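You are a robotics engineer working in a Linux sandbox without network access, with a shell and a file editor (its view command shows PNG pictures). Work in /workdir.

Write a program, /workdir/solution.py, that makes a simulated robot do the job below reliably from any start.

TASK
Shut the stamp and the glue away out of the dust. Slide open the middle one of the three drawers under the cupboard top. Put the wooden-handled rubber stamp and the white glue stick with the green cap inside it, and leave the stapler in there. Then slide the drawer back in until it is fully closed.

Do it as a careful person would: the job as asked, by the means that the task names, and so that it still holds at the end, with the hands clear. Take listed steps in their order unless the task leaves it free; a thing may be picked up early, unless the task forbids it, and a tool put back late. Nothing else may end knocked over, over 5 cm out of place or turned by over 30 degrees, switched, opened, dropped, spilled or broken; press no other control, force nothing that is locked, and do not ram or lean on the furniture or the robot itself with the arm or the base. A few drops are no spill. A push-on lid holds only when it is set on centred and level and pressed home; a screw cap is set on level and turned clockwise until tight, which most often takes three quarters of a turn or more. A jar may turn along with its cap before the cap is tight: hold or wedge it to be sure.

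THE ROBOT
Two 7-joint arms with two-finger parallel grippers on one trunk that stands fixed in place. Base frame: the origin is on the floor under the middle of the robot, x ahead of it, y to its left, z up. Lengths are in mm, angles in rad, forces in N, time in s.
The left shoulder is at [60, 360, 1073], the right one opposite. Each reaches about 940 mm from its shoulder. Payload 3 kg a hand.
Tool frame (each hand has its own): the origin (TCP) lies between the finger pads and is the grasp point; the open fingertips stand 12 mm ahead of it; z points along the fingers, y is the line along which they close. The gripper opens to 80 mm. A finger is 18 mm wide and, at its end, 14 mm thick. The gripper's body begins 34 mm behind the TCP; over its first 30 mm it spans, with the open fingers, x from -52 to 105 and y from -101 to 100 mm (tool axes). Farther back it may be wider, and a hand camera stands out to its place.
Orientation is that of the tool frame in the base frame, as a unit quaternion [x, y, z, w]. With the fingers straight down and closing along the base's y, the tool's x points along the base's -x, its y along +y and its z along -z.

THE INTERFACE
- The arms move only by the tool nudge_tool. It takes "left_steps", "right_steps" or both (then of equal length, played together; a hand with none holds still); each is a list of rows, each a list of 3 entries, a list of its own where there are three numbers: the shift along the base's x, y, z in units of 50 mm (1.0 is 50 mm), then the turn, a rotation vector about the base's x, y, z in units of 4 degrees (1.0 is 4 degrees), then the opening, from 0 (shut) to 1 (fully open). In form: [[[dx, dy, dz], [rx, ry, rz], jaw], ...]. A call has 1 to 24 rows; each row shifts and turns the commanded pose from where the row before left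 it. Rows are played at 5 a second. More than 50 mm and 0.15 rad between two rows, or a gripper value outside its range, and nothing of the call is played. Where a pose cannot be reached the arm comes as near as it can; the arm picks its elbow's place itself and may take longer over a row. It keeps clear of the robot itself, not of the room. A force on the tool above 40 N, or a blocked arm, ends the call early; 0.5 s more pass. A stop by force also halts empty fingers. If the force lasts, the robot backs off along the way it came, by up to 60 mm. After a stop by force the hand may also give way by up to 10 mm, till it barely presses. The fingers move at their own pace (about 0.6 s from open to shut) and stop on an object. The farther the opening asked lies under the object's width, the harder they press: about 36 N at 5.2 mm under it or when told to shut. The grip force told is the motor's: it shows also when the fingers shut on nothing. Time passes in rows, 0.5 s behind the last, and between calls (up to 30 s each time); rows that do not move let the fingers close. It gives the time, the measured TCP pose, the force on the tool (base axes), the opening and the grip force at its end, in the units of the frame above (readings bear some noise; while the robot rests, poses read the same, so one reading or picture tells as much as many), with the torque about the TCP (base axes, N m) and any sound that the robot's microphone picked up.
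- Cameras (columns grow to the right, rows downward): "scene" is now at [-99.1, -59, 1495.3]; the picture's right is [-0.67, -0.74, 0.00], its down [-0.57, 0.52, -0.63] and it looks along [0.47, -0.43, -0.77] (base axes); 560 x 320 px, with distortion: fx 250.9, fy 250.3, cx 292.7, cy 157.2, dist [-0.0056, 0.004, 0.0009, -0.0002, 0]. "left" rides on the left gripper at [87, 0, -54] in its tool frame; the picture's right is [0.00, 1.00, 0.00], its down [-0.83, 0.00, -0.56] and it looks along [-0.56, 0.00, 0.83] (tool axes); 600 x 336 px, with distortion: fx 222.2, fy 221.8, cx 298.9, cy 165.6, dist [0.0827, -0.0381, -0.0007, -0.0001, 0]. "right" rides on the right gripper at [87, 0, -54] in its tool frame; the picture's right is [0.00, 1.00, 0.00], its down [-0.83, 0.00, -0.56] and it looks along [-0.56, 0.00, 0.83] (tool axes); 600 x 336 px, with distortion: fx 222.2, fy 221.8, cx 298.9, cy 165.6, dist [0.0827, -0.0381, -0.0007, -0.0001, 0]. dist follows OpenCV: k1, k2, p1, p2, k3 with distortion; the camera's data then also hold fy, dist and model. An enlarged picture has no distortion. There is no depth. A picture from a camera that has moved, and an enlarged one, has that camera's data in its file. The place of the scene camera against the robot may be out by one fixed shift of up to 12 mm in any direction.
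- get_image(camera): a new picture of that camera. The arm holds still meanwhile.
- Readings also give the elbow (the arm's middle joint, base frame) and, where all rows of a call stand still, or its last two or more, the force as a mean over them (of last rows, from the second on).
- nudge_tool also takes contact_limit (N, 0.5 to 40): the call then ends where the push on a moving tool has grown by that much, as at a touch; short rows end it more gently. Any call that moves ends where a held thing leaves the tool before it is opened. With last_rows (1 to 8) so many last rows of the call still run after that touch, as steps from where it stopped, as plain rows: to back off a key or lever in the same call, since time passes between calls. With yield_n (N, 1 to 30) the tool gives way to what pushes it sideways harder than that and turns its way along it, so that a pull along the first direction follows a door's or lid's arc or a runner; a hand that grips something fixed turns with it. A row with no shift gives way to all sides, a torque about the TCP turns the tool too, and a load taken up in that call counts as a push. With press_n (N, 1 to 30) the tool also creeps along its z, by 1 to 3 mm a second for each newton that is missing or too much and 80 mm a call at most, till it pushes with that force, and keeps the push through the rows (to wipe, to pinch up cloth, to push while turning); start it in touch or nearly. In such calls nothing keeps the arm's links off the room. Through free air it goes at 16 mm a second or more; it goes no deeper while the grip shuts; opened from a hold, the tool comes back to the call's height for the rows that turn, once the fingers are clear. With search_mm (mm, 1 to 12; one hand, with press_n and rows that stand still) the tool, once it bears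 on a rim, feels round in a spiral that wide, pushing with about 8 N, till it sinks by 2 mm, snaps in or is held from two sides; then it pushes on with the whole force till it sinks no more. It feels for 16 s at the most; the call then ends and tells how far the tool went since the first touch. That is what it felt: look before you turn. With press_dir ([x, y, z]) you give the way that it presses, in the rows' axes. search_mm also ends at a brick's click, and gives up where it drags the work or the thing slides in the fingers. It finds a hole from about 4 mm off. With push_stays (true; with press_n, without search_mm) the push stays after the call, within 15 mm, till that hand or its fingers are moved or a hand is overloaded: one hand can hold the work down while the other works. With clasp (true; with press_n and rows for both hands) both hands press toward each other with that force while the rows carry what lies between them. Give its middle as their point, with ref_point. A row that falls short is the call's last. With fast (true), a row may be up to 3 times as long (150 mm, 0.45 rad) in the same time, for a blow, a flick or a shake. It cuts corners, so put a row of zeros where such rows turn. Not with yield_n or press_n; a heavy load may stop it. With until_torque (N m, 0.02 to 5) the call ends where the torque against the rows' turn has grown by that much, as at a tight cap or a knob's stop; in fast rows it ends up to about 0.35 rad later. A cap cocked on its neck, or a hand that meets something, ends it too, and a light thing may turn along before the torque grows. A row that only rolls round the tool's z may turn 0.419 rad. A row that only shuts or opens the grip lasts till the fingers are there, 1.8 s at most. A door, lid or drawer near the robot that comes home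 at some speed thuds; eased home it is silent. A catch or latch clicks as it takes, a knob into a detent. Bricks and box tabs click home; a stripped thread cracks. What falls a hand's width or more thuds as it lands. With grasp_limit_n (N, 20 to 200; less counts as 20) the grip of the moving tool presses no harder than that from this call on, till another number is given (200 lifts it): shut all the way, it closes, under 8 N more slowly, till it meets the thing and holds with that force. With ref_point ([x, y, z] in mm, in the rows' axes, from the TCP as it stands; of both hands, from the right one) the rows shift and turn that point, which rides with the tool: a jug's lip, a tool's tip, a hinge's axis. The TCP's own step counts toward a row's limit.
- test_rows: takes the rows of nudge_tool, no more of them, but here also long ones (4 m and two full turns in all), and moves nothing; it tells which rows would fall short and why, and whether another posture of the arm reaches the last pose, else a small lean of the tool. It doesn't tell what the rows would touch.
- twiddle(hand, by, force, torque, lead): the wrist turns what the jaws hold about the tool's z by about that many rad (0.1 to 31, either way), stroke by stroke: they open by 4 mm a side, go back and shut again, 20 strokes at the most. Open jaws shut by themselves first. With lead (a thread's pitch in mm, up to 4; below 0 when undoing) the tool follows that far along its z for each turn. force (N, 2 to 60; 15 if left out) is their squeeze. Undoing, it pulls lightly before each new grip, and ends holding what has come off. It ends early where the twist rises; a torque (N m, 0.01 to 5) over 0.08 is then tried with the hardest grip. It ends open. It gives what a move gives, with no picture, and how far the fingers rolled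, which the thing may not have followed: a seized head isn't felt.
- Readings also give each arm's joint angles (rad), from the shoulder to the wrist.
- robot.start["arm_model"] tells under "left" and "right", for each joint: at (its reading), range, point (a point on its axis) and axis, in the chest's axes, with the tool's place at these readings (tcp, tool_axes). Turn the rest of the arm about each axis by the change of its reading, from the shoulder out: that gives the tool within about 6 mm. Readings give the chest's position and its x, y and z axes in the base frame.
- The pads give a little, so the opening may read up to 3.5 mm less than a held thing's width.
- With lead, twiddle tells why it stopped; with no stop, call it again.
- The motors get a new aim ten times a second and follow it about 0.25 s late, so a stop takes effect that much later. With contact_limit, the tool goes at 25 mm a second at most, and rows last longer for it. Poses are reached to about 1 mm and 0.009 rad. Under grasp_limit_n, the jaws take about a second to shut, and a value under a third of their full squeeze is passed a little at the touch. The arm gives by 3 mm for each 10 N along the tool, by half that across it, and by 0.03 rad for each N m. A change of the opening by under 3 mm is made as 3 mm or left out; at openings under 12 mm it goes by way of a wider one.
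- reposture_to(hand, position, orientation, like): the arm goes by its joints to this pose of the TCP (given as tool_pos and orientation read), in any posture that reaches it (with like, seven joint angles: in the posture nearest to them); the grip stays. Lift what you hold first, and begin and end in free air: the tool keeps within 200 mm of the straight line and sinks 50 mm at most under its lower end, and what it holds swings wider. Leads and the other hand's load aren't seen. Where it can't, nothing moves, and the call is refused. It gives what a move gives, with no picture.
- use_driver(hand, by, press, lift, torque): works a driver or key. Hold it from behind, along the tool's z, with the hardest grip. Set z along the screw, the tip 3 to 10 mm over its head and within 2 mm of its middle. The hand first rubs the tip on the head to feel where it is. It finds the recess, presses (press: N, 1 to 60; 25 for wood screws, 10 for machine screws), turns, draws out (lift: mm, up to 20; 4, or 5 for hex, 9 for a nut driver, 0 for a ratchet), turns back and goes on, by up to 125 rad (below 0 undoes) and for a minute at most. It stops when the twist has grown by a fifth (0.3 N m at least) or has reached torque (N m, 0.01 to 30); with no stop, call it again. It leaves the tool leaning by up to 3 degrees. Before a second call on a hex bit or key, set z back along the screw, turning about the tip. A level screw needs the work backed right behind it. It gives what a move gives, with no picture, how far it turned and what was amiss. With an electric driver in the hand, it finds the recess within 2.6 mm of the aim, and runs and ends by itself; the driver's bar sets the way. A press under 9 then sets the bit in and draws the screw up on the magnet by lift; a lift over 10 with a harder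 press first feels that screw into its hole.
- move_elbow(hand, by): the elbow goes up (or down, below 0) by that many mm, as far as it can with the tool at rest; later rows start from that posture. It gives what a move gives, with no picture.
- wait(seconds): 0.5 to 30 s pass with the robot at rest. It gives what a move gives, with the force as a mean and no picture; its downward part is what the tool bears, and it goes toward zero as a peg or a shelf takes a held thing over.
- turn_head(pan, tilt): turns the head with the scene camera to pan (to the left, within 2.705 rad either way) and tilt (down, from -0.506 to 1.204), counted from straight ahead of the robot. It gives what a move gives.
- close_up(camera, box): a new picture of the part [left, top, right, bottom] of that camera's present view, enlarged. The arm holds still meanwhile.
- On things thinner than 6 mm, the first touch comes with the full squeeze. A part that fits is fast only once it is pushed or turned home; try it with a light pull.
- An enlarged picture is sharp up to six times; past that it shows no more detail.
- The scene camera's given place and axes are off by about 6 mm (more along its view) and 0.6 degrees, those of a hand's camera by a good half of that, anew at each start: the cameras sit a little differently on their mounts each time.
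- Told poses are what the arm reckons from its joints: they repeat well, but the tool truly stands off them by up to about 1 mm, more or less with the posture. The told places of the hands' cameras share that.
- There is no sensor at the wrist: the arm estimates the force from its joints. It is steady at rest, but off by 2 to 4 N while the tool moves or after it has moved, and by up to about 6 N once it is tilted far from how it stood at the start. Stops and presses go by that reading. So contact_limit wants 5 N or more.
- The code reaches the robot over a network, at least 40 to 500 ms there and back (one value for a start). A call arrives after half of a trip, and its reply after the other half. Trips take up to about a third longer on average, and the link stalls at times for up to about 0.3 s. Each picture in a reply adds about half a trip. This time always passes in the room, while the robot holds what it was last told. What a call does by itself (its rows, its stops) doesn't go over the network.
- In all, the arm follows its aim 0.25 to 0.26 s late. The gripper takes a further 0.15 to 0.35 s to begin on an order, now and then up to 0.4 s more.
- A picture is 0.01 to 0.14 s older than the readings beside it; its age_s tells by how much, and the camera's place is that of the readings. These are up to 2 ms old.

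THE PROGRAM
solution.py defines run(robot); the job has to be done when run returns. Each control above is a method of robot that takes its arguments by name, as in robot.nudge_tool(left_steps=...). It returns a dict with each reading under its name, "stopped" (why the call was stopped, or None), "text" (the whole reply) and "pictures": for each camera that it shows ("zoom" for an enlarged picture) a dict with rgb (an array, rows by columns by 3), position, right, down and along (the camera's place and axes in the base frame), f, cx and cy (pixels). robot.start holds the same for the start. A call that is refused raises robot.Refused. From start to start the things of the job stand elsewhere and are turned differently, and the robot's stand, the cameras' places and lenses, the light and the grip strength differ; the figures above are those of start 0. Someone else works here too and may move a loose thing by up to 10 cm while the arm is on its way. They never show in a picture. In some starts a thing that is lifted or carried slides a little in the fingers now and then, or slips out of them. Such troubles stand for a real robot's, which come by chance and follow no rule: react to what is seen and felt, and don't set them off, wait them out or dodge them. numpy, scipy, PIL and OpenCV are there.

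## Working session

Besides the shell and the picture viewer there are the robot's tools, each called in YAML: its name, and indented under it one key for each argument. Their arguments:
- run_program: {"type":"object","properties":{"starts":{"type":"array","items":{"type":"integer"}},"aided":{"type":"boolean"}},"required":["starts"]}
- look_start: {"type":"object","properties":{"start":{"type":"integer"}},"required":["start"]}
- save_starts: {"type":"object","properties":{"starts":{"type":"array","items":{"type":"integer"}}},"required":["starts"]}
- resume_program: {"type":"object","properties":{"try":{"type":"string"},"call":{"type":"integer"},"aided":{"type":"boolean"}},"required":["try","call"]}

Start 0 reads:
time: 0.0
left_tool_pos: [481.8, -59.8, 1032.2]
left_orientation: [0.0, 1.0, 0.0, 0.0]
left_ft_force: [0.0, 0.0, 0.0]
left_moment: [0.0, 0.0, 0.0]
left_opening: 80.0
left_grip_force: 0.0
left_joint angles: [0.709, 0.176, 0.079, 1.946, -0.016, 1.021, 0.794]
left_elbow: [159.1, 266.0, 1370.0]
right_tool_pos: [388.1, -507.3, 1023.3]
right_orientation: [0.0, 1.0, 0.0, 0.0]
right_ft_force: [0.0, 0.0, 0.0]
right_moment: [0.0, 0.0, 0.0]
right_opening: 80.0
right_grip_force: 0.1
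right_joint angles: [-0.459, -0.529, 0.037, 2.723, 0.024, 0.948, -0.44]
right_elbow: [-17.9, -317.9, 1386.9]
chest position: [0.0, 0.2, 1073.1]
chest axes: [[1.0, 0.0, 0.0], [0.0, 1.0, 0.0], [0.0, 0.0, 1.0]]
head pan, tilt: [-0.737, 0.885]
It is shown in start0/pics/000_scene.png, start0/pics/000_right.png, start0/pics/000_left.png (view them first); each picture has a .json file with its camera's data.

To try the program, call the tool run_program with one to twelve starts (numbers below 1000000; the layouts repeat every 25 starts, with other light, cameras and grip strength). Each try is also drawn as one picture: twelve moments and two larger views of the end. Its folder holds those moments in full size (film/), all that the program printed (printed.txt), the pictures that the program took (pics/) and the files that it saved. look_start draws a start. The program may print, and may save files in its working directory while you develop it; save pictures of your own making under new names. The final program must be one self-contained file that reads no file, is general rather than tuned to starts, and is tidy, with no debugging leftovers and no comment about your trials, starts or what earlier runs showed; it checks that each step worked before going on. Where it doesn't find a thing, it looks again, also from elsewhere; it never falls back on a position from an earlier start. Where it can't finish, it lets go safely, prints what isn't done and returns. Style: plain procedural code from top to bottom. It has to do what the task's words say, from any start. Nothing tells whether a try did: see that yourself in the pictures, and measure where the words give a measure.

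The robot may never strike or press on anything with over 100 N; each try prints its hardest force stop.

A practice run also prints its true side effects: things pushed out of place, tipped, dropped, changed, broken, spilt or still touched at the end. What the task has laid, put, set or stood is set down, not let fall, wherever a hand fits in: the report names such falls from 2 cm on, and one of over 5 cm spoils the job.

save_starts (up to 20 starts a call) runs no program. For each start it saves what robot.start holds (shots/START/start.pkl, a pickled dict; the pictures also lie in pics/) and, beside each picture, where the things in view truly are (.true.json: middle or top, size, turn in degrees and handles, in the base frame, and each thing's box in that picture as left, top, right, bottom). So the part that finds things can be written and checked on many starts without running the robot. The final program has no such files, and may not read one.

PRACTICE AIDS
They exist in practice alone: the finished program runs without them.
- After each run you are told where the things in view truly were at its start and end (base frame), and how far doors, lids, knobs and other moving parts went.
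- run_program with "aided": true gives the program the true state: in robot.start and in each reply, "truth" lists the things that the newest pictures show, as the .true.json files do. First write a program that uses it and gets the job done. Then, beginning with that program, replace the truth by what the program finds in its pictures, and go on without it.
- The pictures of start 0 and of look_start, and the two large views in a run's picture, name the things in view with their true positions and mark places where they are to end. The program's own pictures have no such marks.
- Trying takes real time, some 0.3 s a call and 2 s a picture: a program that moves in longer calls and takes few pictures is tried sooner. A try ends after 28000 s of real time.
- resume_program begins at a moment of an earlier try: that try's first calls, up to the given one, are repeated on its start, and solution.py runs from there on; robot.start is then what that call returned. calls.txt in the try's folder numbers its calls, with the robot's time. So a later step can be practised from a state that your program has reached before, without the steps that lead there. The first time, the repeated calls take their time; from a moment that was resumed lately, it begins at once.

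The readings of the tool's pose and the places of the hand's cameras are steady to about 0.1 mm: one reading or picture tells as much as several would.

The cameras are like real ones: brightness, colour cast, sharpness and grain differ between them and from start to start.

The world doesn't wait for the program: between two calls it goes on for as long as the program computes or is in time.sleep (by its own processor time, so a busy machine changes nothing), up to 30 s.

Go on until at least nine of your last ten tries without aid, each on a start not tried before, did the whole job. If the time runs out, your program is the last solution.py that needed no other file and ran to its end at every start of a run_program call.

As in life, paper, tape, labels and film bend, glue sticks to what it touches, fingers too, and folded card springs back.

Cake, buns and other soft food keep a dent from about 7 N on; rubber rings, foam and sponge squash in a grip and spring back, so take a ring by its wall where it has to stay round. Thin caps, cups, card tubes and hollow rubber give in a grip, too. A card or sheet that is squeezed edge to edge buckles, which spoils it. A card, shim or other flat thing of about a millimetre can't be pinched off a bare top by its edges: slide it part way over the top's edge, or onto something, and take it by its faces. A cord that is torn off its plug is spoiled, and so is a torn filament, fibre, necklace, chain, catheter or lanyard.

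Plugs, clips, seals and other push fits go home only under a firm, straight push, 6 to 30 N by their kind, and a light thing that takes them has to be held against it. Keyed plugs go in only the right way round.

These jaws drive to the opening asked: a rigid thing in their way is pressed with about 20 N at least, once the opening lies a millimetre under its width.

```bash
cd /workdir; ls -laR . | head -50; cat start0/pics/*.json; nproc; python3 -c "import numpy, scipy, cv2, PIL; print(numpy.__version__, scipy.__version__, cv2.__version__, PIL.__version__)"; python3 --version
```

```text
.:
total 16
drwxr-xr-x  4 agent agent 4096 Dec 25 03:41 .
drwxr-xr-x 22 root  root  4096 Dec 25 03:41 ..
drwxr-xr-x  2 agent agent 4096 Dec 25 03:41 pics
drwxr-xr-x  3 agent agent 4096 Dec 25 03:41 start0

./pics:
total 8
drwxr-xr-x 2 agent agent 4096 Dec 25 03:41 .
drwxr-xr-x 4 agent agent 4096 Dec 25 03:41 ..

./start0:
total 12
drwxr-xr-x 3 agent agent 4096 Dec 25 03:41 .
drwxr-xr-x 4 agent agent 4096 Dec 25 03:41 ..
drwxr-xr-x 2 agent agent 4096 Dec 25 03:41 pics

./start0/pics:
total 808
drwxr-xr-x 2 agent agent   4096 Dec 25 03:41 .
drwxr-xr-x 3 agent agent   4096 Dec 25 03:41 ..
-rw-r--r-- 1 agent agent    270 Jan  1  1970 000_left.json
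-rw-r--r-- 1 agent agent 268732 Jan  1  1970 000_left.png
-rw-r--r-- 1 agent agent    274 Jan  1  1970 000_right.json
-rw-r--r-- 1 agent agent 297601 Jan  1  1970 000_right.png
-rw-r--r-- 1 agent agent    274 Jan  1  1970 000_scene.json
-rw-r--r-- 1 agent agent 235864 Jan  1  1970 000_scene.png
{"position": [395.4, -59.9, 1086.4], "right": [-0.0014, 1.0, 0.0], "down": [0.8267, 0.0012, 0.5627], "along": [0.5627, 0.0008, -0.8267], "f": 222.2, "cx": 298.9, "cy": 165.6, "fy": 221.8, "dist": [0.0827, -0.0381, -0.0007, -0.0001, 0], "model": "radial", "age_s": 0.032}{"position": [302.4, -507.4, 1077.1], "right": [-0.0002, 1.0, 0.0002], "down": [0.8269, 0.0001, 0.5623], "along": [0.5623, 0.0004, -0.8269], "f": 222.2, "cx": 298.9, "cy": 165.6, "fy": 221.8, "dist": [0.0827, -0.0381, -0.0007, -0.0001, 0], "model": "radial", "age_s": 0.032}{"position": [-99.1, -59.0, 1495.3], "right": [-0.6722, -0.7404, 0.0], "down": [-0.5729, 0.5201, -0.6334], "along": [0.469, -0.4257, -0.7738], "f": 250.9, "cx": 292.7, "cy": 157.2, "fy": 250.3, "dist": [-0.0056, 0.004, 0.0009, -0.0002, 0], "model": "radial", "age_s": 0.039}2
2.3.5 1.16.1 4.12.0 12.3.0
Python 3.13.15
```

View /workdir/start0/pics/000_scene.png

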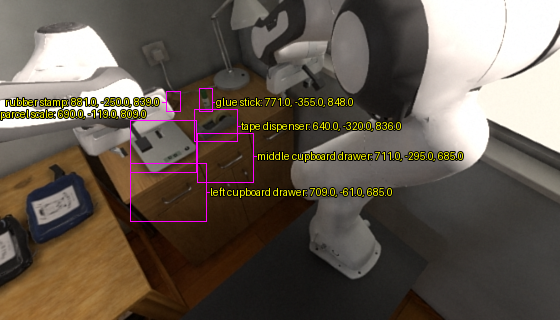

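View /workdir/start0/pics/000_right.png

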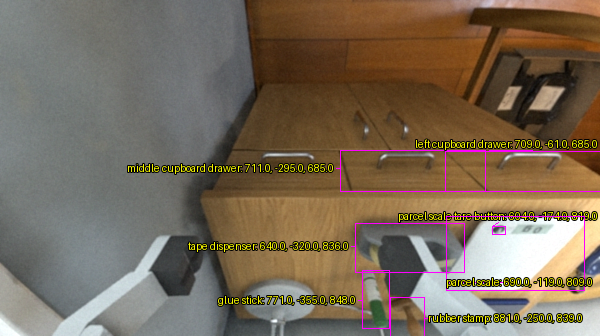

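View /workdir/start0/pics/000_left.png

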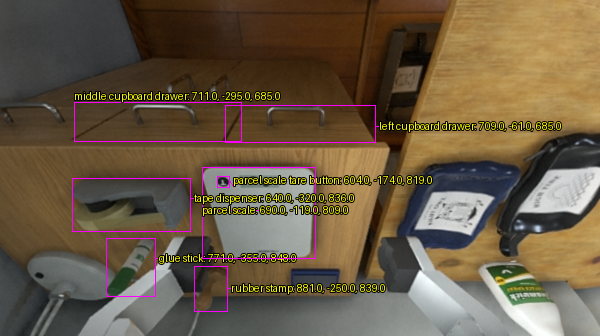

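save_starts:
  starts: [0,1,2,3,4,5,6,7,8,9,10,11,12,13,14,15,16,17,18,19]

```text
shots/0: start.pkl, pics/000_scene.true.json, pics/000_right.true.json, pics/000_left.true.json
shots/1: start.pkl, pics/000_scene.true.json, pics/000_right.true.json, pics/000_left.true.json
shots/2: start.pkl, pics/000_scene.true.json, pics/000_right.true.json, pics/000_left.true.json
shots/3: start.pkl, pics/000_scene.true.json, pics/000_right.true.json, pics/000_left.true.json
shots/4: start.pkl, pics/000_scene.true.json, pics/000_right.true.json, pics/000_left.true.json
shots/5: start.pkl, pics/000_scene.true.json, pics/000_right.true.json, pics/000_left.true.json
shots/6: start.pkl, pics/000_scene.true.json, pics/000_right.true.json, pics/000_left.true.json
shots/7: start.pkl, pics/000_scene.true.json, pics/000_right.true.json, pics/000_left.true.json
shots/8: start.pkl, pics/000_scene.true.json, pics/000_right.true.json, pics/000_left.true.json
shots/9: start.pkl, pics/000_scene.true.json, pics/000_right.true.json, pics/000_left.true.json
shots/10: start.pkl, pics/000_scene.true.json, pics/000_right.true.json, pics/000_left.true.json
shots/11: start.pkl, pics/000_scene.true.json, pics/000_right.true.json, pics/000_left.true.json
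shots/12: start.pkl, pics/000_scene.true.json, pics/000_right.true.json, pics/000_left.true.json
shots/13: start.pkl, pics/000_scene.true.json, pics/000_right.true.json, pics/000_left.true.json
shots/14: start.pkl, pics/000_scene.true.json, pics/000_right.true.json, pics/000_left.true.json
shots/15: start.pkl, pics/000_scene.true.json, pics/000_right.true.json, pics/000_left.true.json
shots/16: start.pkl, pics/000_scene.true.json, pics/000_right.true.json, pics/000_left.true.json
shots/17: start.pkl, pics/000_scene.true.json, pics/000_right.true.json, pics/000_left.true.json
shots/18: start.pkl, pics/000_scene.true.json, pics/000_right.true.json, pics/000_left.true.json
shots/19: start.pkl, pics/000_scene.true.json, pics/000_right.true.json, pics/000_left.true.json
```

look_start:
  start: 1

```text
time: 0.0
left_tool_pos: [406.0, -59.1, 1078.0]
left_orientation: [0.0, 1.0, 0.0, 0.0]
left_ft_force: [0.0, 0.0, 0.0]
left_moment: [0.0, 0.0, 0.0]
left_opening: 80.0
left_grip_force: 0.0
left_joint angles: [0.824, -0.017, 0.056, 2.072, 0.002, 1.087, 0.88]
left_elbow: [108.9, 300.3, 1390.0]
right_tool_pos: [380.5, -560.6, 1100.6]
right_orientation: [0.0, 1.0, 0.0, 0.0]
right_ft_force: [0.0, 0.0, 0.0]
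right_moment: [0.0, 0.0, 0.0]
right_opening: 80.0
right_grip_force: 0.0
right_joint angles: [-0.52, -0.55, -0.035, 2.532, -0.019, 1.161, -0.541]
right_elbow: [-24.0, -315.1, 1385.1]
chest position: [-0.0, -0.1, 1073.0]
chest axes: [[1.0, 0.0, 0.0], [0.0, 1.0, 0.0], [0.0, 0.0, 1.0]]
head pan, tilt: [-0.417, 0.815]
pictures: runs/002_start1/pics/000_scene.png, runs/002_start1/pics/000_right.png, runs/002_start1/pics/000_left.png
```

```bash
cd /workdir; for f in shots/0/pics/*.true.json; do echo $f; cat $f; echo; done; python3 -c "
import pickle
d=pickle.load(open('shots/0/start.pkl','rb'))
for k,v in d.items():
    if k=='pictures':
        for c,p in v.items(): print(c,{a:(b.shape if a=='rgb' else b) for a,b in p.items()})
    else: print(k,repr(v))
"
```

```text
shots/0/pics/000_left.true.json
{"time_s": 0.0, "things": [{"name": "middle cupboard drawer", "centre": [711.0, -295.0, 685.0], "handles": [[529.0, -295.0, 705.0]], "moves": "slides", "axis": [-1.0, 0.0, 0.0], "now": 0.0, "shut_open": [0.0, 290.0], "box": [74, 102, 241, 141]}, {"name": "rubber stamp", "centre": [881.0, -250.0, 839.0], "size": [62.0, 32.0, 78.0], "yaw": 127.0, "tilt": 0, "foot_top_z": [800.0, 878.0], "handles": [[881.0, -250.0, 861.0]], "box": [194, 266, 227, 311]}, {"name": "glue stick", "centre": [771.0, -355.0, 848.0], "size": [25.0, 24.0, 97.0], "yaw": -155.0, "tilt": 0, "foot_top_z": [800.0, 897.0], "box": [106, 238, 155, 296]}, {"name": "parcel scale tare button", "centre": [604.0, -174.0, 819.0], "handles": [[604.0, -174.0, 821.0]], "moves": "slides", "axis": [0.0, 0.0, -1.0], "now": -0.0, "shut_open": [0.0, 2.0], "box": [217, 176, 229, 187]}, {"name": "parcel scale", "centre": [690.0, -119.0, 809.0], "size": [170.0, 220.0, 18.0], "yaw": -90.0, "tilt": 0, "foot_top_z": [800.0, 818.0], "box":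 [202, 167, 315, 258]}, {"name": "tape dispenser", "centre": [640.0, -320.0, 836.0], "size": [150.0, 58.0, 72.0], "yaw": -90.0, "tilt": 0, "foot_top_z": [800.0, 872.0], "box": [72, 178, 190, 231]}, {"name": "left cupboard drawer", "centre": [709.0, -61.0, 685.0], "handles": [[529.0, -64.0, 705.0]], "moves": "slides", "axis": [-1.0, 0.0, 0.0], "now": 0.0, "shut_open": [0.0, 290.0], "box": [225, 105, 375, 142]}]}
shots/0/pics/000_right.true.json
{"time_s": 0.0, "things": [{"name": "middle cupboard drawer", "centre": [711.0, -295.0, 685.0], "handles": [[529.0, -295.0, 705.0]], "moves": "slides", "axis": [-1.0, 0.0, 0.0], "now": 0.0, "shut_open": [0.0, 290.0], "box": [340, 150, 485, 191]}, {"name": "rubber stamp", "centre": [881.0, -250.0, 839.0], "size": [62.0, 32.0, 78.0], "yaw": 127.0, "tilt": 0, "foot_top_z": [800.0, 878.0], "handles": [[881.0, -250.0, 861.0]], "box": [390, 297, 424, 339]}, {"name": "glue stick", "centre": [771.0, -355.0, 848.0], "size": [25.0, 24.0, 97.0], "yaw": -155.0, "tilt": 0, "foot_top_z": [800.0, 897.0], "box": [362, 270, 389, 328]}, {"name": "parcel scale tare button", "centre": [604.0, -174.0, 819.0], "handles": [[604.0, -174.0, 821.0]], "moves": "slides", "axis": [0.0, 0.0, -1.0], "now": -0.0, "shut_open": [0.0, 2.0], "box": [492, 226, 505, 234]}, {"name": "parcel scale", "centre": [690.0, -119.0, 809.0], "size": [170.0, 220.0, 18.0], "yaw": -90.0, "tilt": 0, "foot_top_z": [800.0, 818.0], "box": [446, 216, 584, 290]}, {"name": "tape dispenser", "centre": [640.0, -320.0, 836.0], "size": [150.0, 58.0, 72.0], "yaw": -90.0, "tilt": 0, "foot_top_z": [800.0, 872.0], "box": [355, 223, 464, 272]}, {"name": "left cupboard drawer", "centre": [709.0, -61.0, 685.0], "handles": [[529.0, -64.0, 705.0]], "moves": "slides", "axis": [-1.0, 0.0, 0.0], "now": 0.0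, "shut_open": [0.0, 290.0], "box": [445, 151, 619, 191]}]}
shots/0/pics/000_scene.true.json
{"time_s": 0.0, "things": [{"name": "middle cupboard drawer", "centre": [711.0, -295.0, 685.0], "handles": [[529.0, -295.0, 705.0]], "moves": "slides", "axis": [-1.0, 0.0, 0.0], "now": 0.0, "shut_open": [0.0, 290.0], "box": [197, 133, 253, 182]}, {"name": "rubber stamp", "centre": [881.0, -250.0, 839.0], "size": [62.0, 32.0, 78.0], "yaw": 127.0, "tilt": 0, "foot_top_z": [800.0, 878.0], "handles": [[881.0, -250.0, 861.0]], "box": [166, 91, 180, 111]}, {"name": "glue stick", "centre": [771.0, -355.0, 848.0], "size": [25.0, 24.0, 97.0], "yaw": -155.0, "tilt": 0, "foot_top_z": [800.0, 897.0], "box": [199, 88, 212, 111]}, {"name": "parcel scale tare button", "centre": [604.0, -174.0, 819.0], "handles": [[604.0, -174.0, 821.0]], "moves": "slides", "axis": [0.0, 0.0, -1.0], "now": -0.0, "shut_open": [0.0, 2.0]}, {"name": "parcel scale", "centre": [690.0, -119.0, 809.0], "size": [170.0, 220.0, 18.0], "yaw": -90.0, "tilt": 0, "foot_top_z": [800.0, 818.0], "box": [130, 120, 196, 172]}, {"name": "tape dispenser", "centre": [640.0, -320.0, 836.0], "size": [150.0, 58.0, 72.0], "yaw": -90.0, "tilt": 0, "foot_top_z": [800.0, 872.0], "box": [194, 109, 237, 141]}, {"name": "left cupboard drawer", "centre": [709.0, -61.0, 685.0], "handles": [[529.0, -64.0, 705.0]], "moves": "slides", "axis": [-1.0, 0.0, 0.0], "now": 0.0, "shut_open": [0.0, 290.0], "box": [130, 163, 206, 221]}]}
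stopped None
text 'time: 0.0\nleft_tool_pos: [481.8, -59.8, 1032.2]\nleft_orientation: [0.0, 1.0, 0.0, 0.0]\nleft_ft_force: [0.0, 0.0, 0.0]\nleft_moment: [0.0, 0.0, 0.0]\nleft_opening: 80.0\nleft_grip_force: 0.0\nleft_joint angles: [0.709, 0.176, 0.079, 1.946, -0.016, 1.021, 0.794]\nleft_elbow: [159.1, 266.0, 1370.0]\nright_tool_pos: [388.1, -507.3, 1023.3]\nright_orientation: [0.0, 1.0, 0.0, 0.0]\nright_ft_force: [0.0, 0.0, 0.0]\nright_moment: [0.0, 0.0, 0.0]\nright_opening: 80.0\nright_grip_force: 0.1\nright_joint angles: [-0.459, -0.529, 0.037, 2.723, 0.024, 0.948, -0.44]\nright_elbow: [-17.9, -317.9, 1386.9]\nchest position: [0.0, 0.2, 1073.1]\nchest axes: [[1.0, 0.0, 0.0], [0.0, 1.0, 0.0], [0.0, 0.0, 1.0]]\nhead pan, tilt: [-0.737, 0.885]'
time 0.0
left_tool_pos [481.8, -59.8, 1032.2]
left_orientation [0.0, 1.0, 0.0, 0.0]
left_ft_force [0.0, 0.0, 0.0]
left_moment [0.0, 0.0, 0.0]
left_opening 80.0
left_grip_force 0.0
left_joint angles [0.709, 0.176, 0.079, 1.946, -0.016, 1.021, 0.794]
left_elbow [159.1, 266.0, 1370.0]
right_tool_pos [388.1, -507.3, 1023.3]
right_orientation [0.0, 1.0, 0.0, 0.0]
right_ft_force [0.0, 0.0, 0.0]
right_moment [0.0, 0.0, 0.0]
right_opening 80.0
right_grip_force 0.1
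right_joint angles [-0.459, -0.529, 0.037, 2.723, 0.024, 0.948, -0.44]
right_elbow [-17.9, -317.9, 1386.9]
chest position [0.0, 0.2, 1073.1]
chest axes [[1.0, 0.0, 0.0], [0.0, 1.0, 0.0], [0.0, 0.0, 1.0]]
head pan, tilt [-0.737, 0.885]
scene {'position': array([ -99.1,  -59. , 1495.3]), 'right': array([-0.6722, -0.7404,  0.    ]), 'down': array([-0.5729,  0.5201, -0.6334]), 'along': array([ 0.469 , -0.4257, -0.7738]), 'f': 250.9, 'cx': 292.7, 'cy': 157.2, 'fy': 250.3, 'dist': array([-0.0056,  0.004 ,  0.0009, -0.0002,  0.    ]), 'model': 'radial', 'age_s': 0.039, 'rgb': (320, 560, 3)}
right {'position': array([ 302.4, -507.4, 1077.1]), 'right': array([-2.e-04,  1.e+00,  2.e-04]), 'down': array([8.269e-01, 1.000e-04, 5.623e-01]), 'along': array([ 5.623e-01,  4.000e-04, -8.269e-01]), 'f': 222.2, 'cx': 298.9, 'cy': 165.6, 'fy': 221.8, 'dist': array([ 0.0827, -0.0381, -0.0007, -0.0001,  0.    ]), 'model': 'radial', 'age_s': 0.032, 'rgb': (336, 600, 3)}
left {'position': array([ 395.4,  -59.9, 1086.4]), 'right': array([-0.0014,  1.    ,  0.    ]), 'down': array([0.8267, 0.0012, 0.5627]), 'along': array([ 5.627e-01,  8.000e-04, -8.267e-01]), 'f': 222.2, 'cx': 298.9, 'cy': 165.6, 'fy': 221.8, 'dist': array([ 0.0827, -0.0381, -0.0007, -0.0001,  0.    ]), 'model': 'radial', 'age_s': 0.032, 'rgb': (336, 600, 3)}
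arm_model {'left': {'at': [0.70895, 0.17628, 0.07784, 1.94552, -0.01606, 1.02049, 0.79465], 'range': [[-2.86234, 2.86234], [-1.72788, 1.72788], [-2.86234, 2.86234], [0.10472, 3.03687], [-2.86234, 2.86234], [-0.57596, 3.12414], [-3.64774, 2.07694]], 'point': [[60.0, 360.0, 0.0], [60.0, 360.0, 0.0], [102.1, 323.9, 311.1], [159.3, 266.3, 296.7], [420.0, 3.1, 166.2], [420.0, 3.1, 166.2], [481.6, -59.7, 59.2]], 'axis': [[0.0, 0.0, -1.0], [0.651, 0.759, 0.0], [-0.1331, 0.1142, -0.9845], [0.7072, 0.7069, -0.0137], [-0.5975, 0.6079, 0.523], [0.7132, 0.7009, 0.0001], [-0.0001, -0.0001, 1.0]], 'slides': [False, False, False, False, False, False, False], 'tcp': [481.7, -59.7, -40.8], 'tool_axes': [[-1.0, -0.0006, -0.0001], [-0.0006, 1.0, 0.0001], [0.0001, 0.0001, -1.0]]}, 'right': {'at': [-0.45955, -0.52936, 0.03735, 2.72324, 0.02374, 0.94771, -0.4407], 'range': [[-2.86234, 2.86234], [-1.72788, 1.72788], [-2.86234, 2.86234], [0.10472, 3.03687], [-2.86234, 2.86234], [-0.57596, 3.12414], [-3.64774, 2.07694]], 'point': [[60.0, -360.0, 0.0], [60.0, -360.0, 0.0], [-83.0, -289.2, 272.8], [-17.9, -318.0, 314.4], [308.5, -469.9, 157.2], [308.5, -469.9, 157.2], [388.1, -507.4, 50.2]], 'axis': [[0.0, 0.0, 1.0], [0.4435, 0.8963, 0.0], [-0.4526, 0.2239, 0.8632], [0.4143, 0.91, -0.0189], [0.7344, -0.3464, -0.5837], [0.4269, 0.9043, 0.0004], [0.0, 0.0004, -1.0]], 'slides': [False, False, False, False, False, False, False], 'tcp': [388.1, -507.3, -49.8], 'tool_axes': [[-1.0, 0.0005, 0.0], [0.0005, 1.0, 0.0004], [0.0, 0.0004, -1.0]]}}
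```

View /workdir/runs/002_start1/pics/000_scene.png

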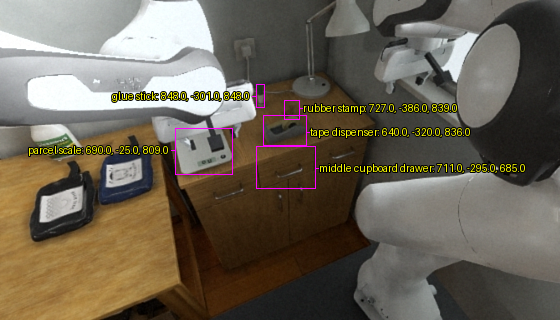

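```bash
cd /workdir; cat > /tmp/tab.py <<'E'
import json,glob,pickle,sys
for s in range(20):
    T={}
    for f in glob.glob(f'shots/{s}/pics/*.true.json'):
        for t in json.load(open(f))['things']: T[t['name']]=t
    d=pickle.load(open(f'shots/{s}/start.pkl','rb'))
    print(s,'L',d['left_tool_pos'],'R',d['right_tool_pos'],d['head pan, tilt'],d['chest position'], d['pictures']['scene']['position'])
    for n,t in sorted(T.items()):
        if 'tare' in n: continue
        print('    ',n,t['centre'],t.get('size'),t.get('yaw'),t.get('handles'),t.get('axis'),t.get('shut_open'),t.get('foot_top_z'))
E
python3 /tmp/tab.py
```

```text
0 L [481.8, -59.8, 1032.2] R [388.1, -507.3, 1023.3] [-0.737, 0.885] [0.0, 0.2, 1073.1] [ -99.1  -59.  1495.3]
     glue stick [771.0, -355.0, 848.0] [25.0, 24.0, 97.0] -155.0 None None None [800.0, 897.0]
     left cupboard drawer [709.0, -61.0, 685.0] None None [[529.0, -64.0, 705.0]] [-1.0, 0.0, 0.0] [0.0, 290.0] None
     middle cupboard drawer [711.0, -295.0, 685.0] None None [[529.0, -295.0, 705.0]] [-1.0, 0.0, 0.0] [0.0, 290.0] None
     parcel scale [690.0, -119.0, 809.0] [170.0, 220.0, 18.0] -90.0 None None None [800.0, 818.0]
     rubber stamp [881.0, -250.0, 839.0] [62.0, 32.0, 78.0] 127.0 [[881.0, -250.0, 861.0]] None None [800.0, 878.0]
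     tape dispenser [640.0, -320.0, 836.0] [150.0, 58.0, 72.0] -90.0 None None None [800.0, 872.0]
1 L [406.0, -59.1, 1078.0] R [380.5, -560.6, 1100.6] [-0.417, 0.815] [-0.0, -0.1, 1073.0] [ -79.7  -37.4 1501.6]
     glue stick [848.0, -301.0, 848.0] [25.0, 24.0, 97.0] 29.0 None None None [800.0, 897.0]
     middle cupboard drawer [711.0, -295.0, 685.0] None None [[529.0, -295.0, 705.0]] [-1.0, 0.0, 0.0] [0.0, 290.0] None
     parcel scale [690.0, -25.0, 809.0] [170.0, 220.0, 18.0] -90.0 None None None [800.0, 818.0]
     rubber stamp [727.0, -386.0, 839.0] [62.0, 32.0, 78.0] 16.0 [[727.0, -386.0, 861.0]] None None [800.0, 878.0]
     tape dispenser [640.0, -320.0, 836.0] [150.0, 58.0, 72.0] -90.0 None None None [800.0, 872.0]
2 L [649.7, 104.2, 1079.7] R [436.7, -326.4, 1071.6] [-0.283, 0.897] [0.2, -0.0, 1072.8] [ -80.6  -24.2 1494.3]
     glue stick [881.0, -237.0, 848.0] [25.0, 24.0, 97.0] -34.0 None None None [800.0, 897.0]
     ink pad [950.0, 30.0, 807.0] [110.0, 70.0, 14.0] -90.0 None None None [800.0, 813.0]
     left cupboard drawer [759.0, -12.0, 685.0] None None [[579.0, -14.0, 705.0]] [-1.0, 0.0, 0.0] [0.0, 290.0] None
     middle cupboard drawer [761.0, -245.0, 685.0] None None [[579.0, -245.0, 705.0]] [-1.0, 0.0, 0.0] [0.0, 290.0] None
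     owl pouch [777.0, 286.0, 759.0] None None None None None None
     parcel scale [707.0, -20.0, 809.0] [170.0, 220.0, 18.0] -90.0 None None None [800.0, 818.0]
     rubber stamp [930.0, -108.0, 839.0] [62.0, 32.0, 78.0] -148.0 [[930.0, -108.0, 861.0]] None None [800.0, 878.0]
     tape dispenser [690.0, -270.0, 836.0] [150.0, 58.0, 72.0] -90.0 None None None [800.0, 872.0]
3 L [481.9, -55.9, 1004.5] R [475.7, -476.9, 1112.2] [-0.665, 0.672] [0.1, -0.2, 1073.0] [ -85.4  -61.7 1515.3]
     glue stick [836.0, -320.0, 848.0] [25.0, 24.0, 97.0] -141.0 None None None [800.0, 897.0]
     middle cupboard drawer [811.0, -295.0, 685.0] None None [[629.0, -295.0, 705.0]] [-1.0, 0.0, 0.0] [0.0, 290.0] None
     parcel scale [790.0, -137.0, 809.0] [170.0, 220.0, 18.0] -90.0 None None None [800.0, 818.0]
     rubber stamp [911.0, -343.0, 839.0] [62.0, 32.0, 78.0] -132.0 [[911.0, -343.0, 861.0]] None None [800.0, 878.0]
     tape dispenser [740.0, -320.0, 836.0] [150.0, 58.0, 72.0] -90.0 None None None [800.0, 872.0]
4 L [408.7, 38.1, 1109.4] R [397.1, -278.5, 1101.8] [-0.44, 0.934] [-0.1, 0.1, 1073.0] [ -87.7  -35.9 1491.2]
     glue stick [775.0, -23.0, 848.0] [25.0, 24.0, 97.0] 41.0 None None None [800.0, 897.0]
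     middle cupboard drawer [711.0, -195.0, 685.0] None None [[529.0, -195.0, 705.0]] [-1.0, 0.0, 0.0] [0.0, 290.0] None
     parcel scale [690.0, 109.0, 809.0] [170.0, 220.0, 18.0] -90.0 None None None [800.0, 818.0]
     rubber stamp [703.0, -46.0, 839.0] [62.0, 32.0, 78.0] -134.0 [[703.0, -46.0, 861.0]] None None [800.0, 878.0]
     tape dispenser [640.0, -220.0, 836.0] [150.0, 58.0, 72.0] -90.0 None None None [800.0, 872.0]
5 L [606.9, -0.1, 1030.6] R [472.4, -411.1, 1034.4] [0.094, 0.881] [-0.1, 0.0, 1072.9] [ -76.5    8.3 1495.7]
     desk lamp [781.0, -450.0, 1028.0] [170.0, 374.0, 456.0] -90.0 None None None [800.0, 1256.0]
     desk lamp plug [992.0, -200.0, 980.0] [36.0, 40.0, 43.0] -90.0 None None None [960.0, 1000.0]
     desk lamp switch [853.0, -497.0, 822.0] None None [[853.0, -497.0, 825.0]] [0.0, 0.0, -1.0] [0.0, 2.0] None
     glue stick [854.0, -295.0, 848.0] [25.0, 24.0, 97.0] -102.0 None None None [800.0, 897.0]
     ink pad [900.0, 80.0, 807.0] [110.0, 70.0, 14.0] -90.0 None None None [800.0, 813.0]
     left cupboard drawer [709.0, 39.0, 685.0] None None [[529.0, 36.0, 705.0]] [-1.0, 0.0, 0.0] [0.0, 290.0] None
     middle cupboard drawer [711.0, -195.0, 685.0] None None [[529.0, -195.0, 705.0]] [-1.0, 0.0, 0.0] [0.0, 290.0] None
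     parcel scale [731.0, 30.0, 809.0] [170.0, 220.0, 18.0] -90.0 None None None [800.0, 818.0]
     right cupboard drawer [709.0, -429.0, 685.0] None None [[529.0, -426.0, 705.0]] [-1.0, 0.0, 0.0] [0.0, 290.0] None
     rubber stamp [749.0, -270.0, 839.0] [62.0, 32.0, 78.0] -131.0 [[749.0, -270.0, 861.0]] None None [800.0, 878.0]
     tape dispenser [640.0, -220.0, 836.0] [150.0, 58.0, 72.0] -90.0 None None None [800.0, 872.0]
6 L [598.8, 139.2, 1053.3] R [489.1, -370.4, 1095.8] [0.225, 0.993] [-0.3, 0.1, 1072.9] [ -86.3   17.9 1486.3]
     desk lamp [781.0, -400.0, 1028.0] [170.0, 374.0, 456.0] -90.0 None None None [800.0, 1256.0]
     glue stick [630.0, 36.0, 848.0] [25.0, 24.0, 97.0] -140.0 None None None [800.0, 897.0]
     ink pad [900.0, 130.0, 807.0] [110.0, 70.0, 14.0] -90.0 None None None [800.0, 813.0]
     left cupboard drawer [709.0, 89.0, 685.0] None None [[529.0, 86.0, 705.0]] [-1.0, 0.0, 0.0] [0.0, 290.0] None
     middle cupboard drawer [711.0, -145.0, 685.0] None None [[529.0, -145.0, 705.0]] [-1.0, 0.0, 0.0] [0.0, 290.0] None
     owl pouch [727.0, 386.0, 759.0] None None None None None None
     parcel scale [690.0, 152.0, 809.0] [170.0, 220.0, 18.0] -90.0 None None None [800.0, 818.0]
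     rubber stamp [731.0, -192.0, 839.0] [62.0, 32.0, 78.0] -98.0 [[731.0, -192.0, 861.0]] None None [800.0, 878.0]
     tape dispenser [640.0, -170.0, 836.0] [150.0, 58.0, 72.0] -90.0 None None None [800.0, 872.0]
7 L [632.2, 124.5, 1023.2] R [487.5, -289.6, 1035.1] [0.309, 0.845] [-0.0, 0.1, 1073.0] [ -77.9   27.5 1499. ]
     desk lamp [831.0, -400.0, 1028.0] [170.0, 374.0, 456.0] -90.0 None None None [800.0, 1256.0]
     glue stick [894.0, -108.0, 848.0] [25.0, 24.0, 97.0] -149.0 None None None [800.0, 897.0]
     ink pad [950.0, 130.0, 807.0] [110.0, 70.0, 14.0] -90.0 None None None [800.0, 813.0]
     left cupboard drawer [759.0, 88.0, 685.0] None None [[579.0, 86.0, 705.0]] [-1.0, 0.0, 0.0] [0.0, 290.0] None
     middle cupboard drawer [761.0, -145.0, 685.0] None None [[579.0, -145.0, 705.0]] [-1.0, 0.0, 0.0] [0.0, 290.0] None
     owl pouch [777.0, 386.0, 759.0] None None None None None None
     parcel scale [706.0, 80.0, 809.0] [170.0, 220.0, 18.0] -90.0 None None None [800.0, 818.0]
     rubber stamp [823.0, -128.0, 839.0] [62.0, 32.0, 78.0] -168.0 [[823.0, -128.0, 861.0]] None None [800.0, 878.0]
     tape dispenser [690.0, -170.0, 836.0] [150.0, 58.0, 72.0] -90.0 None None None [800.0, 872.0]
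8 L [406.8, 56.6, 1057.7] R [413.8, -359.2, 1085.9] [-0.288, 0.817] [0.1, -0.0, 1073.0] [ -75.8  -26.2 1501.6]
     glue stick [838.0, -144.0, 848.0] [25.0, 24.0, 97.0] -140.0 None None None [800.0, 897.0]
     middle cupboard drawer [711.0, -145.0, 685.0] None None [[529.0, -145.0, 705.0]] [-1.0, 0.0, 0.0] [0.0, 290.0] None
     parcel scale [729.0, 80.0, 809.0] [170.0, 220.0, 18.0] -90.0 None None None [800.0, 818.0]
     rubber stamp [737.0, -93.0, 839.0] [62.0, 32.0, 78.0] -39.0 [[737.0, -93.0, 861.0]] None None [800.0, 878.0]
     tape dispenser [640.0, -170.0, 836.0] [150.0, 58.0, 72.0] -90.0 None None None [800.0, 872.0]
9 L [479.0, 70.9, 1038.6] R [557.9, -361.2, 1099.0] [-0.597, 0.927] [0.0, -0.1, 1073.0] [ -94.   -47.7 1491.8]
     desk lamp [781.0, -450.0, 1028.0] [170.0, 374.0, 456.0] -90.0 None None None [800.0, 1256.0]
     desk lamp switch [853.0, -497.0, 822.0] None None [[853.0, -497.0, 825.0]] [0.0, 0.0, -1.0] [0.0, 2.0] None
     glue stick [825.0, -84.0, 848.0] [25.0, 24.0, 97.0] -40.0 None None None [800.0, 897.0]
     left cupboard drawer [709.0, 38.0, 685.0] None None [[529.0, 36.0, 705.0]] [-1.0, 0.0, 0.0] [0.0, 290.0] None
     middle cupboard drawer [711.0, -195.0, 685.0] None None [[529.0, -195.0, 705.0]] [-1.0, 0.0, 0.0] [0.0, 290.0] None
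     parcel scale [690.0, 107.0, 809.0] [170.0, 220.0, 18.0] -90.0 None None None [800.0, 818.0]
     right cupboard drawer [708.0, -429.0, 685.0] None None [[529.0, -426.0, 705.0]] [-1.0, 0.0, 0.0] [0.0, 290.0] None
     rubber stamp [585.0, -27.0, 839.0] [62.0, 32.0, 78.0] -125.0 [[585.0, -27.0, 861.0]] None None [800.0, 878.0]
     tape dispenser [640.0, -220.0, 836.0] [150.0, 58.0, 72.0] -90.0 None None None [800.0, 872.0]
10 L [587.4, -31.8, 1061.8] R [394.9, -449.7, 1058.0] [-0.211, 0.805] [-0.3, 0.1, 1073.0] [ -73.3  -19.4 1502.6]
     glue stick [925.0, -215.0, 848.0] [25.0, 24.0, 97.0] -81.0 None None None [800.0, 897.0]
     ink pad [950.0, 30.0, 807.0] [110.0, 70.0, 14.0] -90.0 None None None [800.0, 813.0]
     left cupboard drawer [759.0, -11.0, 685.0] None None [[579.0, -14.0, 705.0]] [-1.0, 0.0, 0.0] [0.0, 290.0] None
     middle cupboard drawer [761.0, -245.0, 685.0] None None [[579.0, -245.0, 705.0]] [-1.0, 0.0, 0.0] [0.0, 290.0] None
     parcel scale [740.0, -59.0, 809.0] [170.0, 220.0, 18.0] -90.0 None None None [800.0, 818.0]
     rubber stamp [861.0, -271.0, 839.0] [62.0, 32.0, 78.0] -28.0 [[861.0, -271.0, 861.0]] None None [800.0, 878.0]
     tape dispenser [690.0, -270.0, 836.0] [150.0, 58.0, 72.0] -90.0 None None None [800.0, 872.0]
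11 L [480.3, 64.2, 1033.6] R [430.2, -405.3, 1111.1] [-0.257, 0.782] [-0.1, 0.1, 1072.9] [ -73.   -23.9 1504.7]
     desk lamp [781.0, -450.0, 1028.0] [170.0, 374.0, 456.0] -90.0 None None None [800.0, 1256.0]
     glue stick [777.0, -282.0, 848.0] [25.0, 24.0, 97.0] -53.0 None None None [800.0, 897.0]
     left cupboard drawer [709.0, 39.0, 685.0] None None [[529.0, 36.0, 705.0]] [-1.0, 0.0, 0.0] [0.0, 290.0] None
     middle cupboard drawer [711.0, -195.0, 685.0] None None [[529.0, -195.0, 705.0]] [-1.0, 0.0, 0.0] [0.0, 290.0] None
     parcel scale [736.0, 30.0, 809.0] [170.0, 220.0, 18.0] -90.0 None None None [800.0, 818.0]
     rubber stamp [806.0, -167.0, 839.0] [62.0, 32.0, 78.0] 80.0 [[806.0, -167.0, 861.0]] None None [800.0, 878.0]
     tape dispenser [640.0, -220.0, 836.0] [150.0, 58.0, 72.0] -90.0 None None None [800.0, 872.0]
12 L [481.8, -56.9, 1021.9] R [314.8, -408.2, 1094.4] [-0.297, 0.775] [0.2, -0.2, 1072.9] [ -73.6  -27.6 1505.4]
     glue stick [719.0, -262.0, 848.0] [25.0, 24.0, 97.0] 68.0 None None None [800.0, 897.0]
     left cupboard drawer [709.0, -61.0, 685.0] None None [[529.0, -64.0, 705.0]] [-1.0, 0.0, 0.0] [0.0, 290.0] None
     middle cupboard drawer [711.0, -295.0, 685.0] None None [[529.0, -295.0, 705.0]] [-1.0, 0.0, 0.0] [0.0, 290.0] None
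     parcel scale [638.0, -70.0, 809.0] [170.0, 220.0, 18.0] -90.0 None None None [800.0, 818.0]
     rubber stamp [936.0, -251.0, 839.0] [62.0, 32.0, 78.0] 68.0 [[936.0, -251.0, 861.0]] None None [800.0, 878.0]
     tape dispenser [640.0, -320.0, 836.0] [150.0, 58.0, 72.0] -90.0 None None None [800.0, 872.0]
13 L [522.0, -38.5, 1051.7] R [462.4, -509.0, 1011.4] [0.014, 0.916] [-0.1, -0.1, 1073.0] [-7.8500e+01  1.1000e+00  1.4927e+03]
     desk lamp [781.0, -500.0, 1028.0] [170.0, 374.0, 456.0] -90.0 None None None [800.0, 1256.0]
     desk lamp switch [853.0, -547.0, 822.0] None None [[853.0, -547.0, 825.0]] [0.0, 0.0, -1.0] [0.0, 2.0] None
     glue stick [678.0, -143.0, 848.0] [25.0, 24.0, 97.0] -59.0 None None None [800.0, 897.0]
     left cupboard drawer [709.0, -11.0, 685.0] None None [[529.0, -14.0, 705.0]] [-1.0, 0.0, 0.0] [0.0, 290.0] None
     middle cupboard drawer [711.0, -245.0, 685.0] None None [[529.0, -245.0, 705.0]] [-1.0, 0.0, 0.0] [0.0, 290.0] None
     parcel scale [690.0, 43.0, 809.0] [170.0, 220.0, 18.0] -90.0 None None None [800.0, 818.0]
     right cupboard drawer [709.0, -479.0, 685.0] None None [[529.0, -476.0, 705.0]] [-1.0, 0.0, 0.0] [0.0, 290.0] None
     rubber stamp [753.0, -172.0, 839.0] [62.0, 32.0, 78.0] 144.0 [[753.0, -172.0, 861.0]] None None [800.0, 878.0]
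     tape dispenser [640.0, -270.0, 836.0] [150.0, 58.0, 72.0] -90.0 None None None [800.0, 872.0]
14 L [409.2, -34.3, 1055.3] R [374.7, -538.7, 1053.8] [-0.815, 0.773] [-0.1, 0.1, 1073.0] [ -99.   -68.8 1505.5]
     glue stick [864.0, -417.0, 848.0] [25.0, 24.0, 97.0] 90.0 None None None [800.0, 897.0]
     middle cupboard drawer [711.0, -295.0, 685.0] None None [[529.0, -295.0, 705.0]] [-1.0, 0.0, 0.0] [0.0, 290.0] None
     parcel scale [661.0, -70.0, 809.0] [170.0, 220.0, 18.0] -90.0 None None None [800.0, 818.0]
     rubber stamp [812.0, -311.0, 839.0] [62.0, 32.0, 78.0] -11.0 [[812.0, -311.0, 861.0]] None None [800.0, 878.0]
     tape dispenser [640.0, -320.0, 836.0] [150.0, 58.0, 72.0] -90.0 None None None [800.0, 872.0]
15 L [583.4, 5.0, 1048.1] R [438.8, -320.5, 1062.4] [-0.225, 0.766] [-0.1, 0.1, 1073.0] [ -71.4  -21.2 1506.2]
     glue stick [768.0, -153.0, 848.0] [25.0, 24.0, 97.0] -109.0 None None None [800.0, 897.0]
     middle cupboard drawer [861.0, -245.0, 685.0] None None [[679.0, -245.0, 705.0]] [-1.0, 0.0, 0.0] [0.0, 290.0] None
     parcel scale [840.0, 43.0, 809.0] [170.0, 220.0, 18.0] -90.0 None None None [800.0, 818.0]
     rubber stamp [902.0, -256.0, 839.0] [62.0, 32.0, 78.0] -72.0 [[902.0, -256.0, 861.0]] None None [800.0, 878.0]
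     tape dispenser [790.0, -270.0, 836.0] [150.0, 58.0, 72.0] -90.0 None None None [800.0, 872.0]
16 L [547.6, 110.5, 1073.6] R [439.5, -349.4, 1100.4] [-0.15, 0.859] [-0.1, 0.2, 1072.9] [ -75.6  -13.3 1497.7]
     glue stick [705.0, -88.0, 848.0] [25.0, 24.0, 97.0] -178.0 None None None [800.0, 897.0]
     middle cupboard drawer [811.0, -195.0, 685.0] None None [[629.0, -195.0, 705.0]] [-1.0, 0.0, 0.0] [0.0, 290.0] None
     parcel scale [790.0, 93.0, 809.0] [170.0, 220.0, 18.0] -90.0 None None None [800.0, 818.0]
     rubber stamp [834.0, -73.0, 839.0] [62.0, 32.0, 78.0] 157.0 [[834.0, -73.0, 861.0]] None None [800.0, 878.0]
     tape dispenser [740.0, -220.0, 836.0] [150.0, 58.0, 72.0] -90.0 None None None [800.0, 872.0]
17 L [561.5, -4.1, 1065.4] R [470.9, -401.3, 1025.6] [-0.284, 0.906] [0.0, 0.1, 1073.1] [ -81.2  -24.2 1493.6]
     desk lamp [831.0, -500.0, 1028.0] [170.0, 374.0, 456.0] -90.0 None None None [800.0, 1256.0]
     glue stick [772.0, -370.0, 848.0] [25.0, 24.0, 97.0] -95.0 None None None [800.0, 897.0]
     left cupboard drawer [759.0, -11.0, 685.0] None None [[579.0, -14.0, 705.0]] [-1.0, 0.0, 0.0] [0.0, 290.0] None
     middle cupboard drawer [761.0, -245.0, 685.0] None None [[579.0, -245.0, 705.0]] [-1.0, 0.0, 0.0] [0.0, 290.0] None
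     parcel scale [740.0, -67.0, 809.0] [170.0, 220.0, 18.0] -90.0 None None None [800.0, 818.0]
     rubber stamp [918.0, -75.0, 839.0] [62.0, 32.0, 78.0] 140.0 [[918.0, -75.0, 861.0]] None None [800.0, 878.0]
     tape dispenser [690.0, -270.0, 836.0] [150.0, 58.0, 72.0] -90.0 None None None [800.0, 872.0]
18 L [584.2, 6.8, 1039.4] R [552.1, -387.2, 1065.4] [-0.077, 0.88] [-0.0, -0.0, 1073.1] [ -76.3   -6.7 1495.9]
     desk lamp [831.0, -450.0, 1028.0] [170.0, 374.0, 456.0] -90.0 None None None [800.0, 1256.0]
     desk lamp switch [903.0, -497.0, 822.0] None None [[903.0, -497.0, 825.0]] [0.0, 0.0, -1.0] [0.0, 2.0] None
     glue stick [771.0, -228.0, 848.0] [25.0, 24.0, 97.0] 78.0 None None None [800.0, 897.0]
     ink pad [950.0, 80.0, 807.0] [110.0, 70.0, 14.0] -90.0 None None None [800.0, 813.0]
     left cupboard drawer [759.0, 38.0, 685.0] None None [[579.0, 36.0, 705.0]] [-1.0, 0.0, 0.0] [0.0, 290.0] None
     middle cupboard drawer [761.0, -195.0, 685.0] None None [[579.0, -195.0, 705.0]] [-1.0, 0.0, 0.0] [0.0, 290.0] None
     parcel scale [781.0, 30.0, 809.0] [170.0, 220.0, 18.0] -90.0 None None None [800.0, 818.0]
     right cupboard drawer [758.0, -429.0, 685.0] None None [[579.0, -426.0, 705.0]] [-1.0, 0.0, 0.0] [0.0, 290.0] None
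     rubber stamp [865.0, -109.0, 839.0] [62.0, 32.0, 78.0] -93.0 [[865.0, -109.0, 861.0]] None None [800.0, 878.0]
     tape dispenser [690.0, -220.0, 836.0] [150.0, 58.0, 72.0] -90.0 None None None [800.0, 872.0]
19 L [573.1, 40.4, 1038.7] R [487.8, -414.5, 1066.0] [-0.204, 0.81] [-0.1, 0.1, 1072.8] [ -73.5  -18.7 1502.1]
     desk lamp [781.0, -400.0, 1028.0] [170.0, 374.0, 456.0] -90.0 None None None [800.0, 1256.0]
     desk lamp switch [853.0, -447.0, 822.0] None None [[853.0, -447.0, 825.0]] [0.0, 0.0, -1.0] [0.0, 2.0] None
     glue stick [745.0, -101.0, 848.0] [25.0, 24.0, 97.0] 65.0 None None None [800.0, 897.0]
     ink pad [900.0, 130.0, 807.0] [110.0, 70.0, 14.0] -90.0 None None None [800.0, 813.0]
     left cupboard drawer [709.0, 89.0, 685.0] None None [[529.0, 86.0, 705.0]] [-1.0, 0.0, 0.0] [0.0, 290.0] None
     middle cupboard drawer [711.0, -145.0, 685.0] None None [[529.0, -145.0, 705.0]] [-1.0, 0.0, 0.0] [0.0, 290.0] None
     parcel scale [725.0, 80.0, 809.0] [170.0, 220.0, 18.0] -90.0 None None None [800.0, 818.0]
     right cupboard drawer [709.0, -379.0, 685.0] None None [[529.0, -376.0, 705.0]] [-1.0, 0.0, 0.0] [0.0, 290.0] None
     rubber stamp [797.0, -161.0, 839.0] [62.0, 32.0, 78.0] -92.0 [[797.0, -161.0, 861.0]] None None [800.0, 878.0]
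     tape dispenser [640.0, -170.0, 836.0] [150.0, 58.0, 72.0] -90.0 None None None [800.0, 872.0]
```

```bash
cd /workdir; mkdir -p dev; cat > dev/mont.py <<'E'
import pickle,sys,numpy as np,cv2
ss=[int(a) for a in sys.argv[2:]]
rows=[]
for s in ss:
    d=pickle.load(open(f'shots/{s}/start.pkl','rb'))
    ims=[]
    for c in ['scene','left','right']:
        im=d['pictures'][c]['rgb']
        im=cv2.copyMakeBorder(im,0,340-im.shape[0],0,604-im.shape[1],0)
        ims.append(im)
    r=np.hstack(ims).copy(); cv2.putText(r,str(s),(5,20),0,0.7,(255,255,0),2); rows.append(r)
cv2.imwrite(sys.argv[1],np.vstack(rows)[:,:,::-1])
E
python3 dev/mont.py dev/m0.png 0 1 2 3; python3 dev/mont.py dev/m1.png 4 5 6 7
```

```text
(no output)
```

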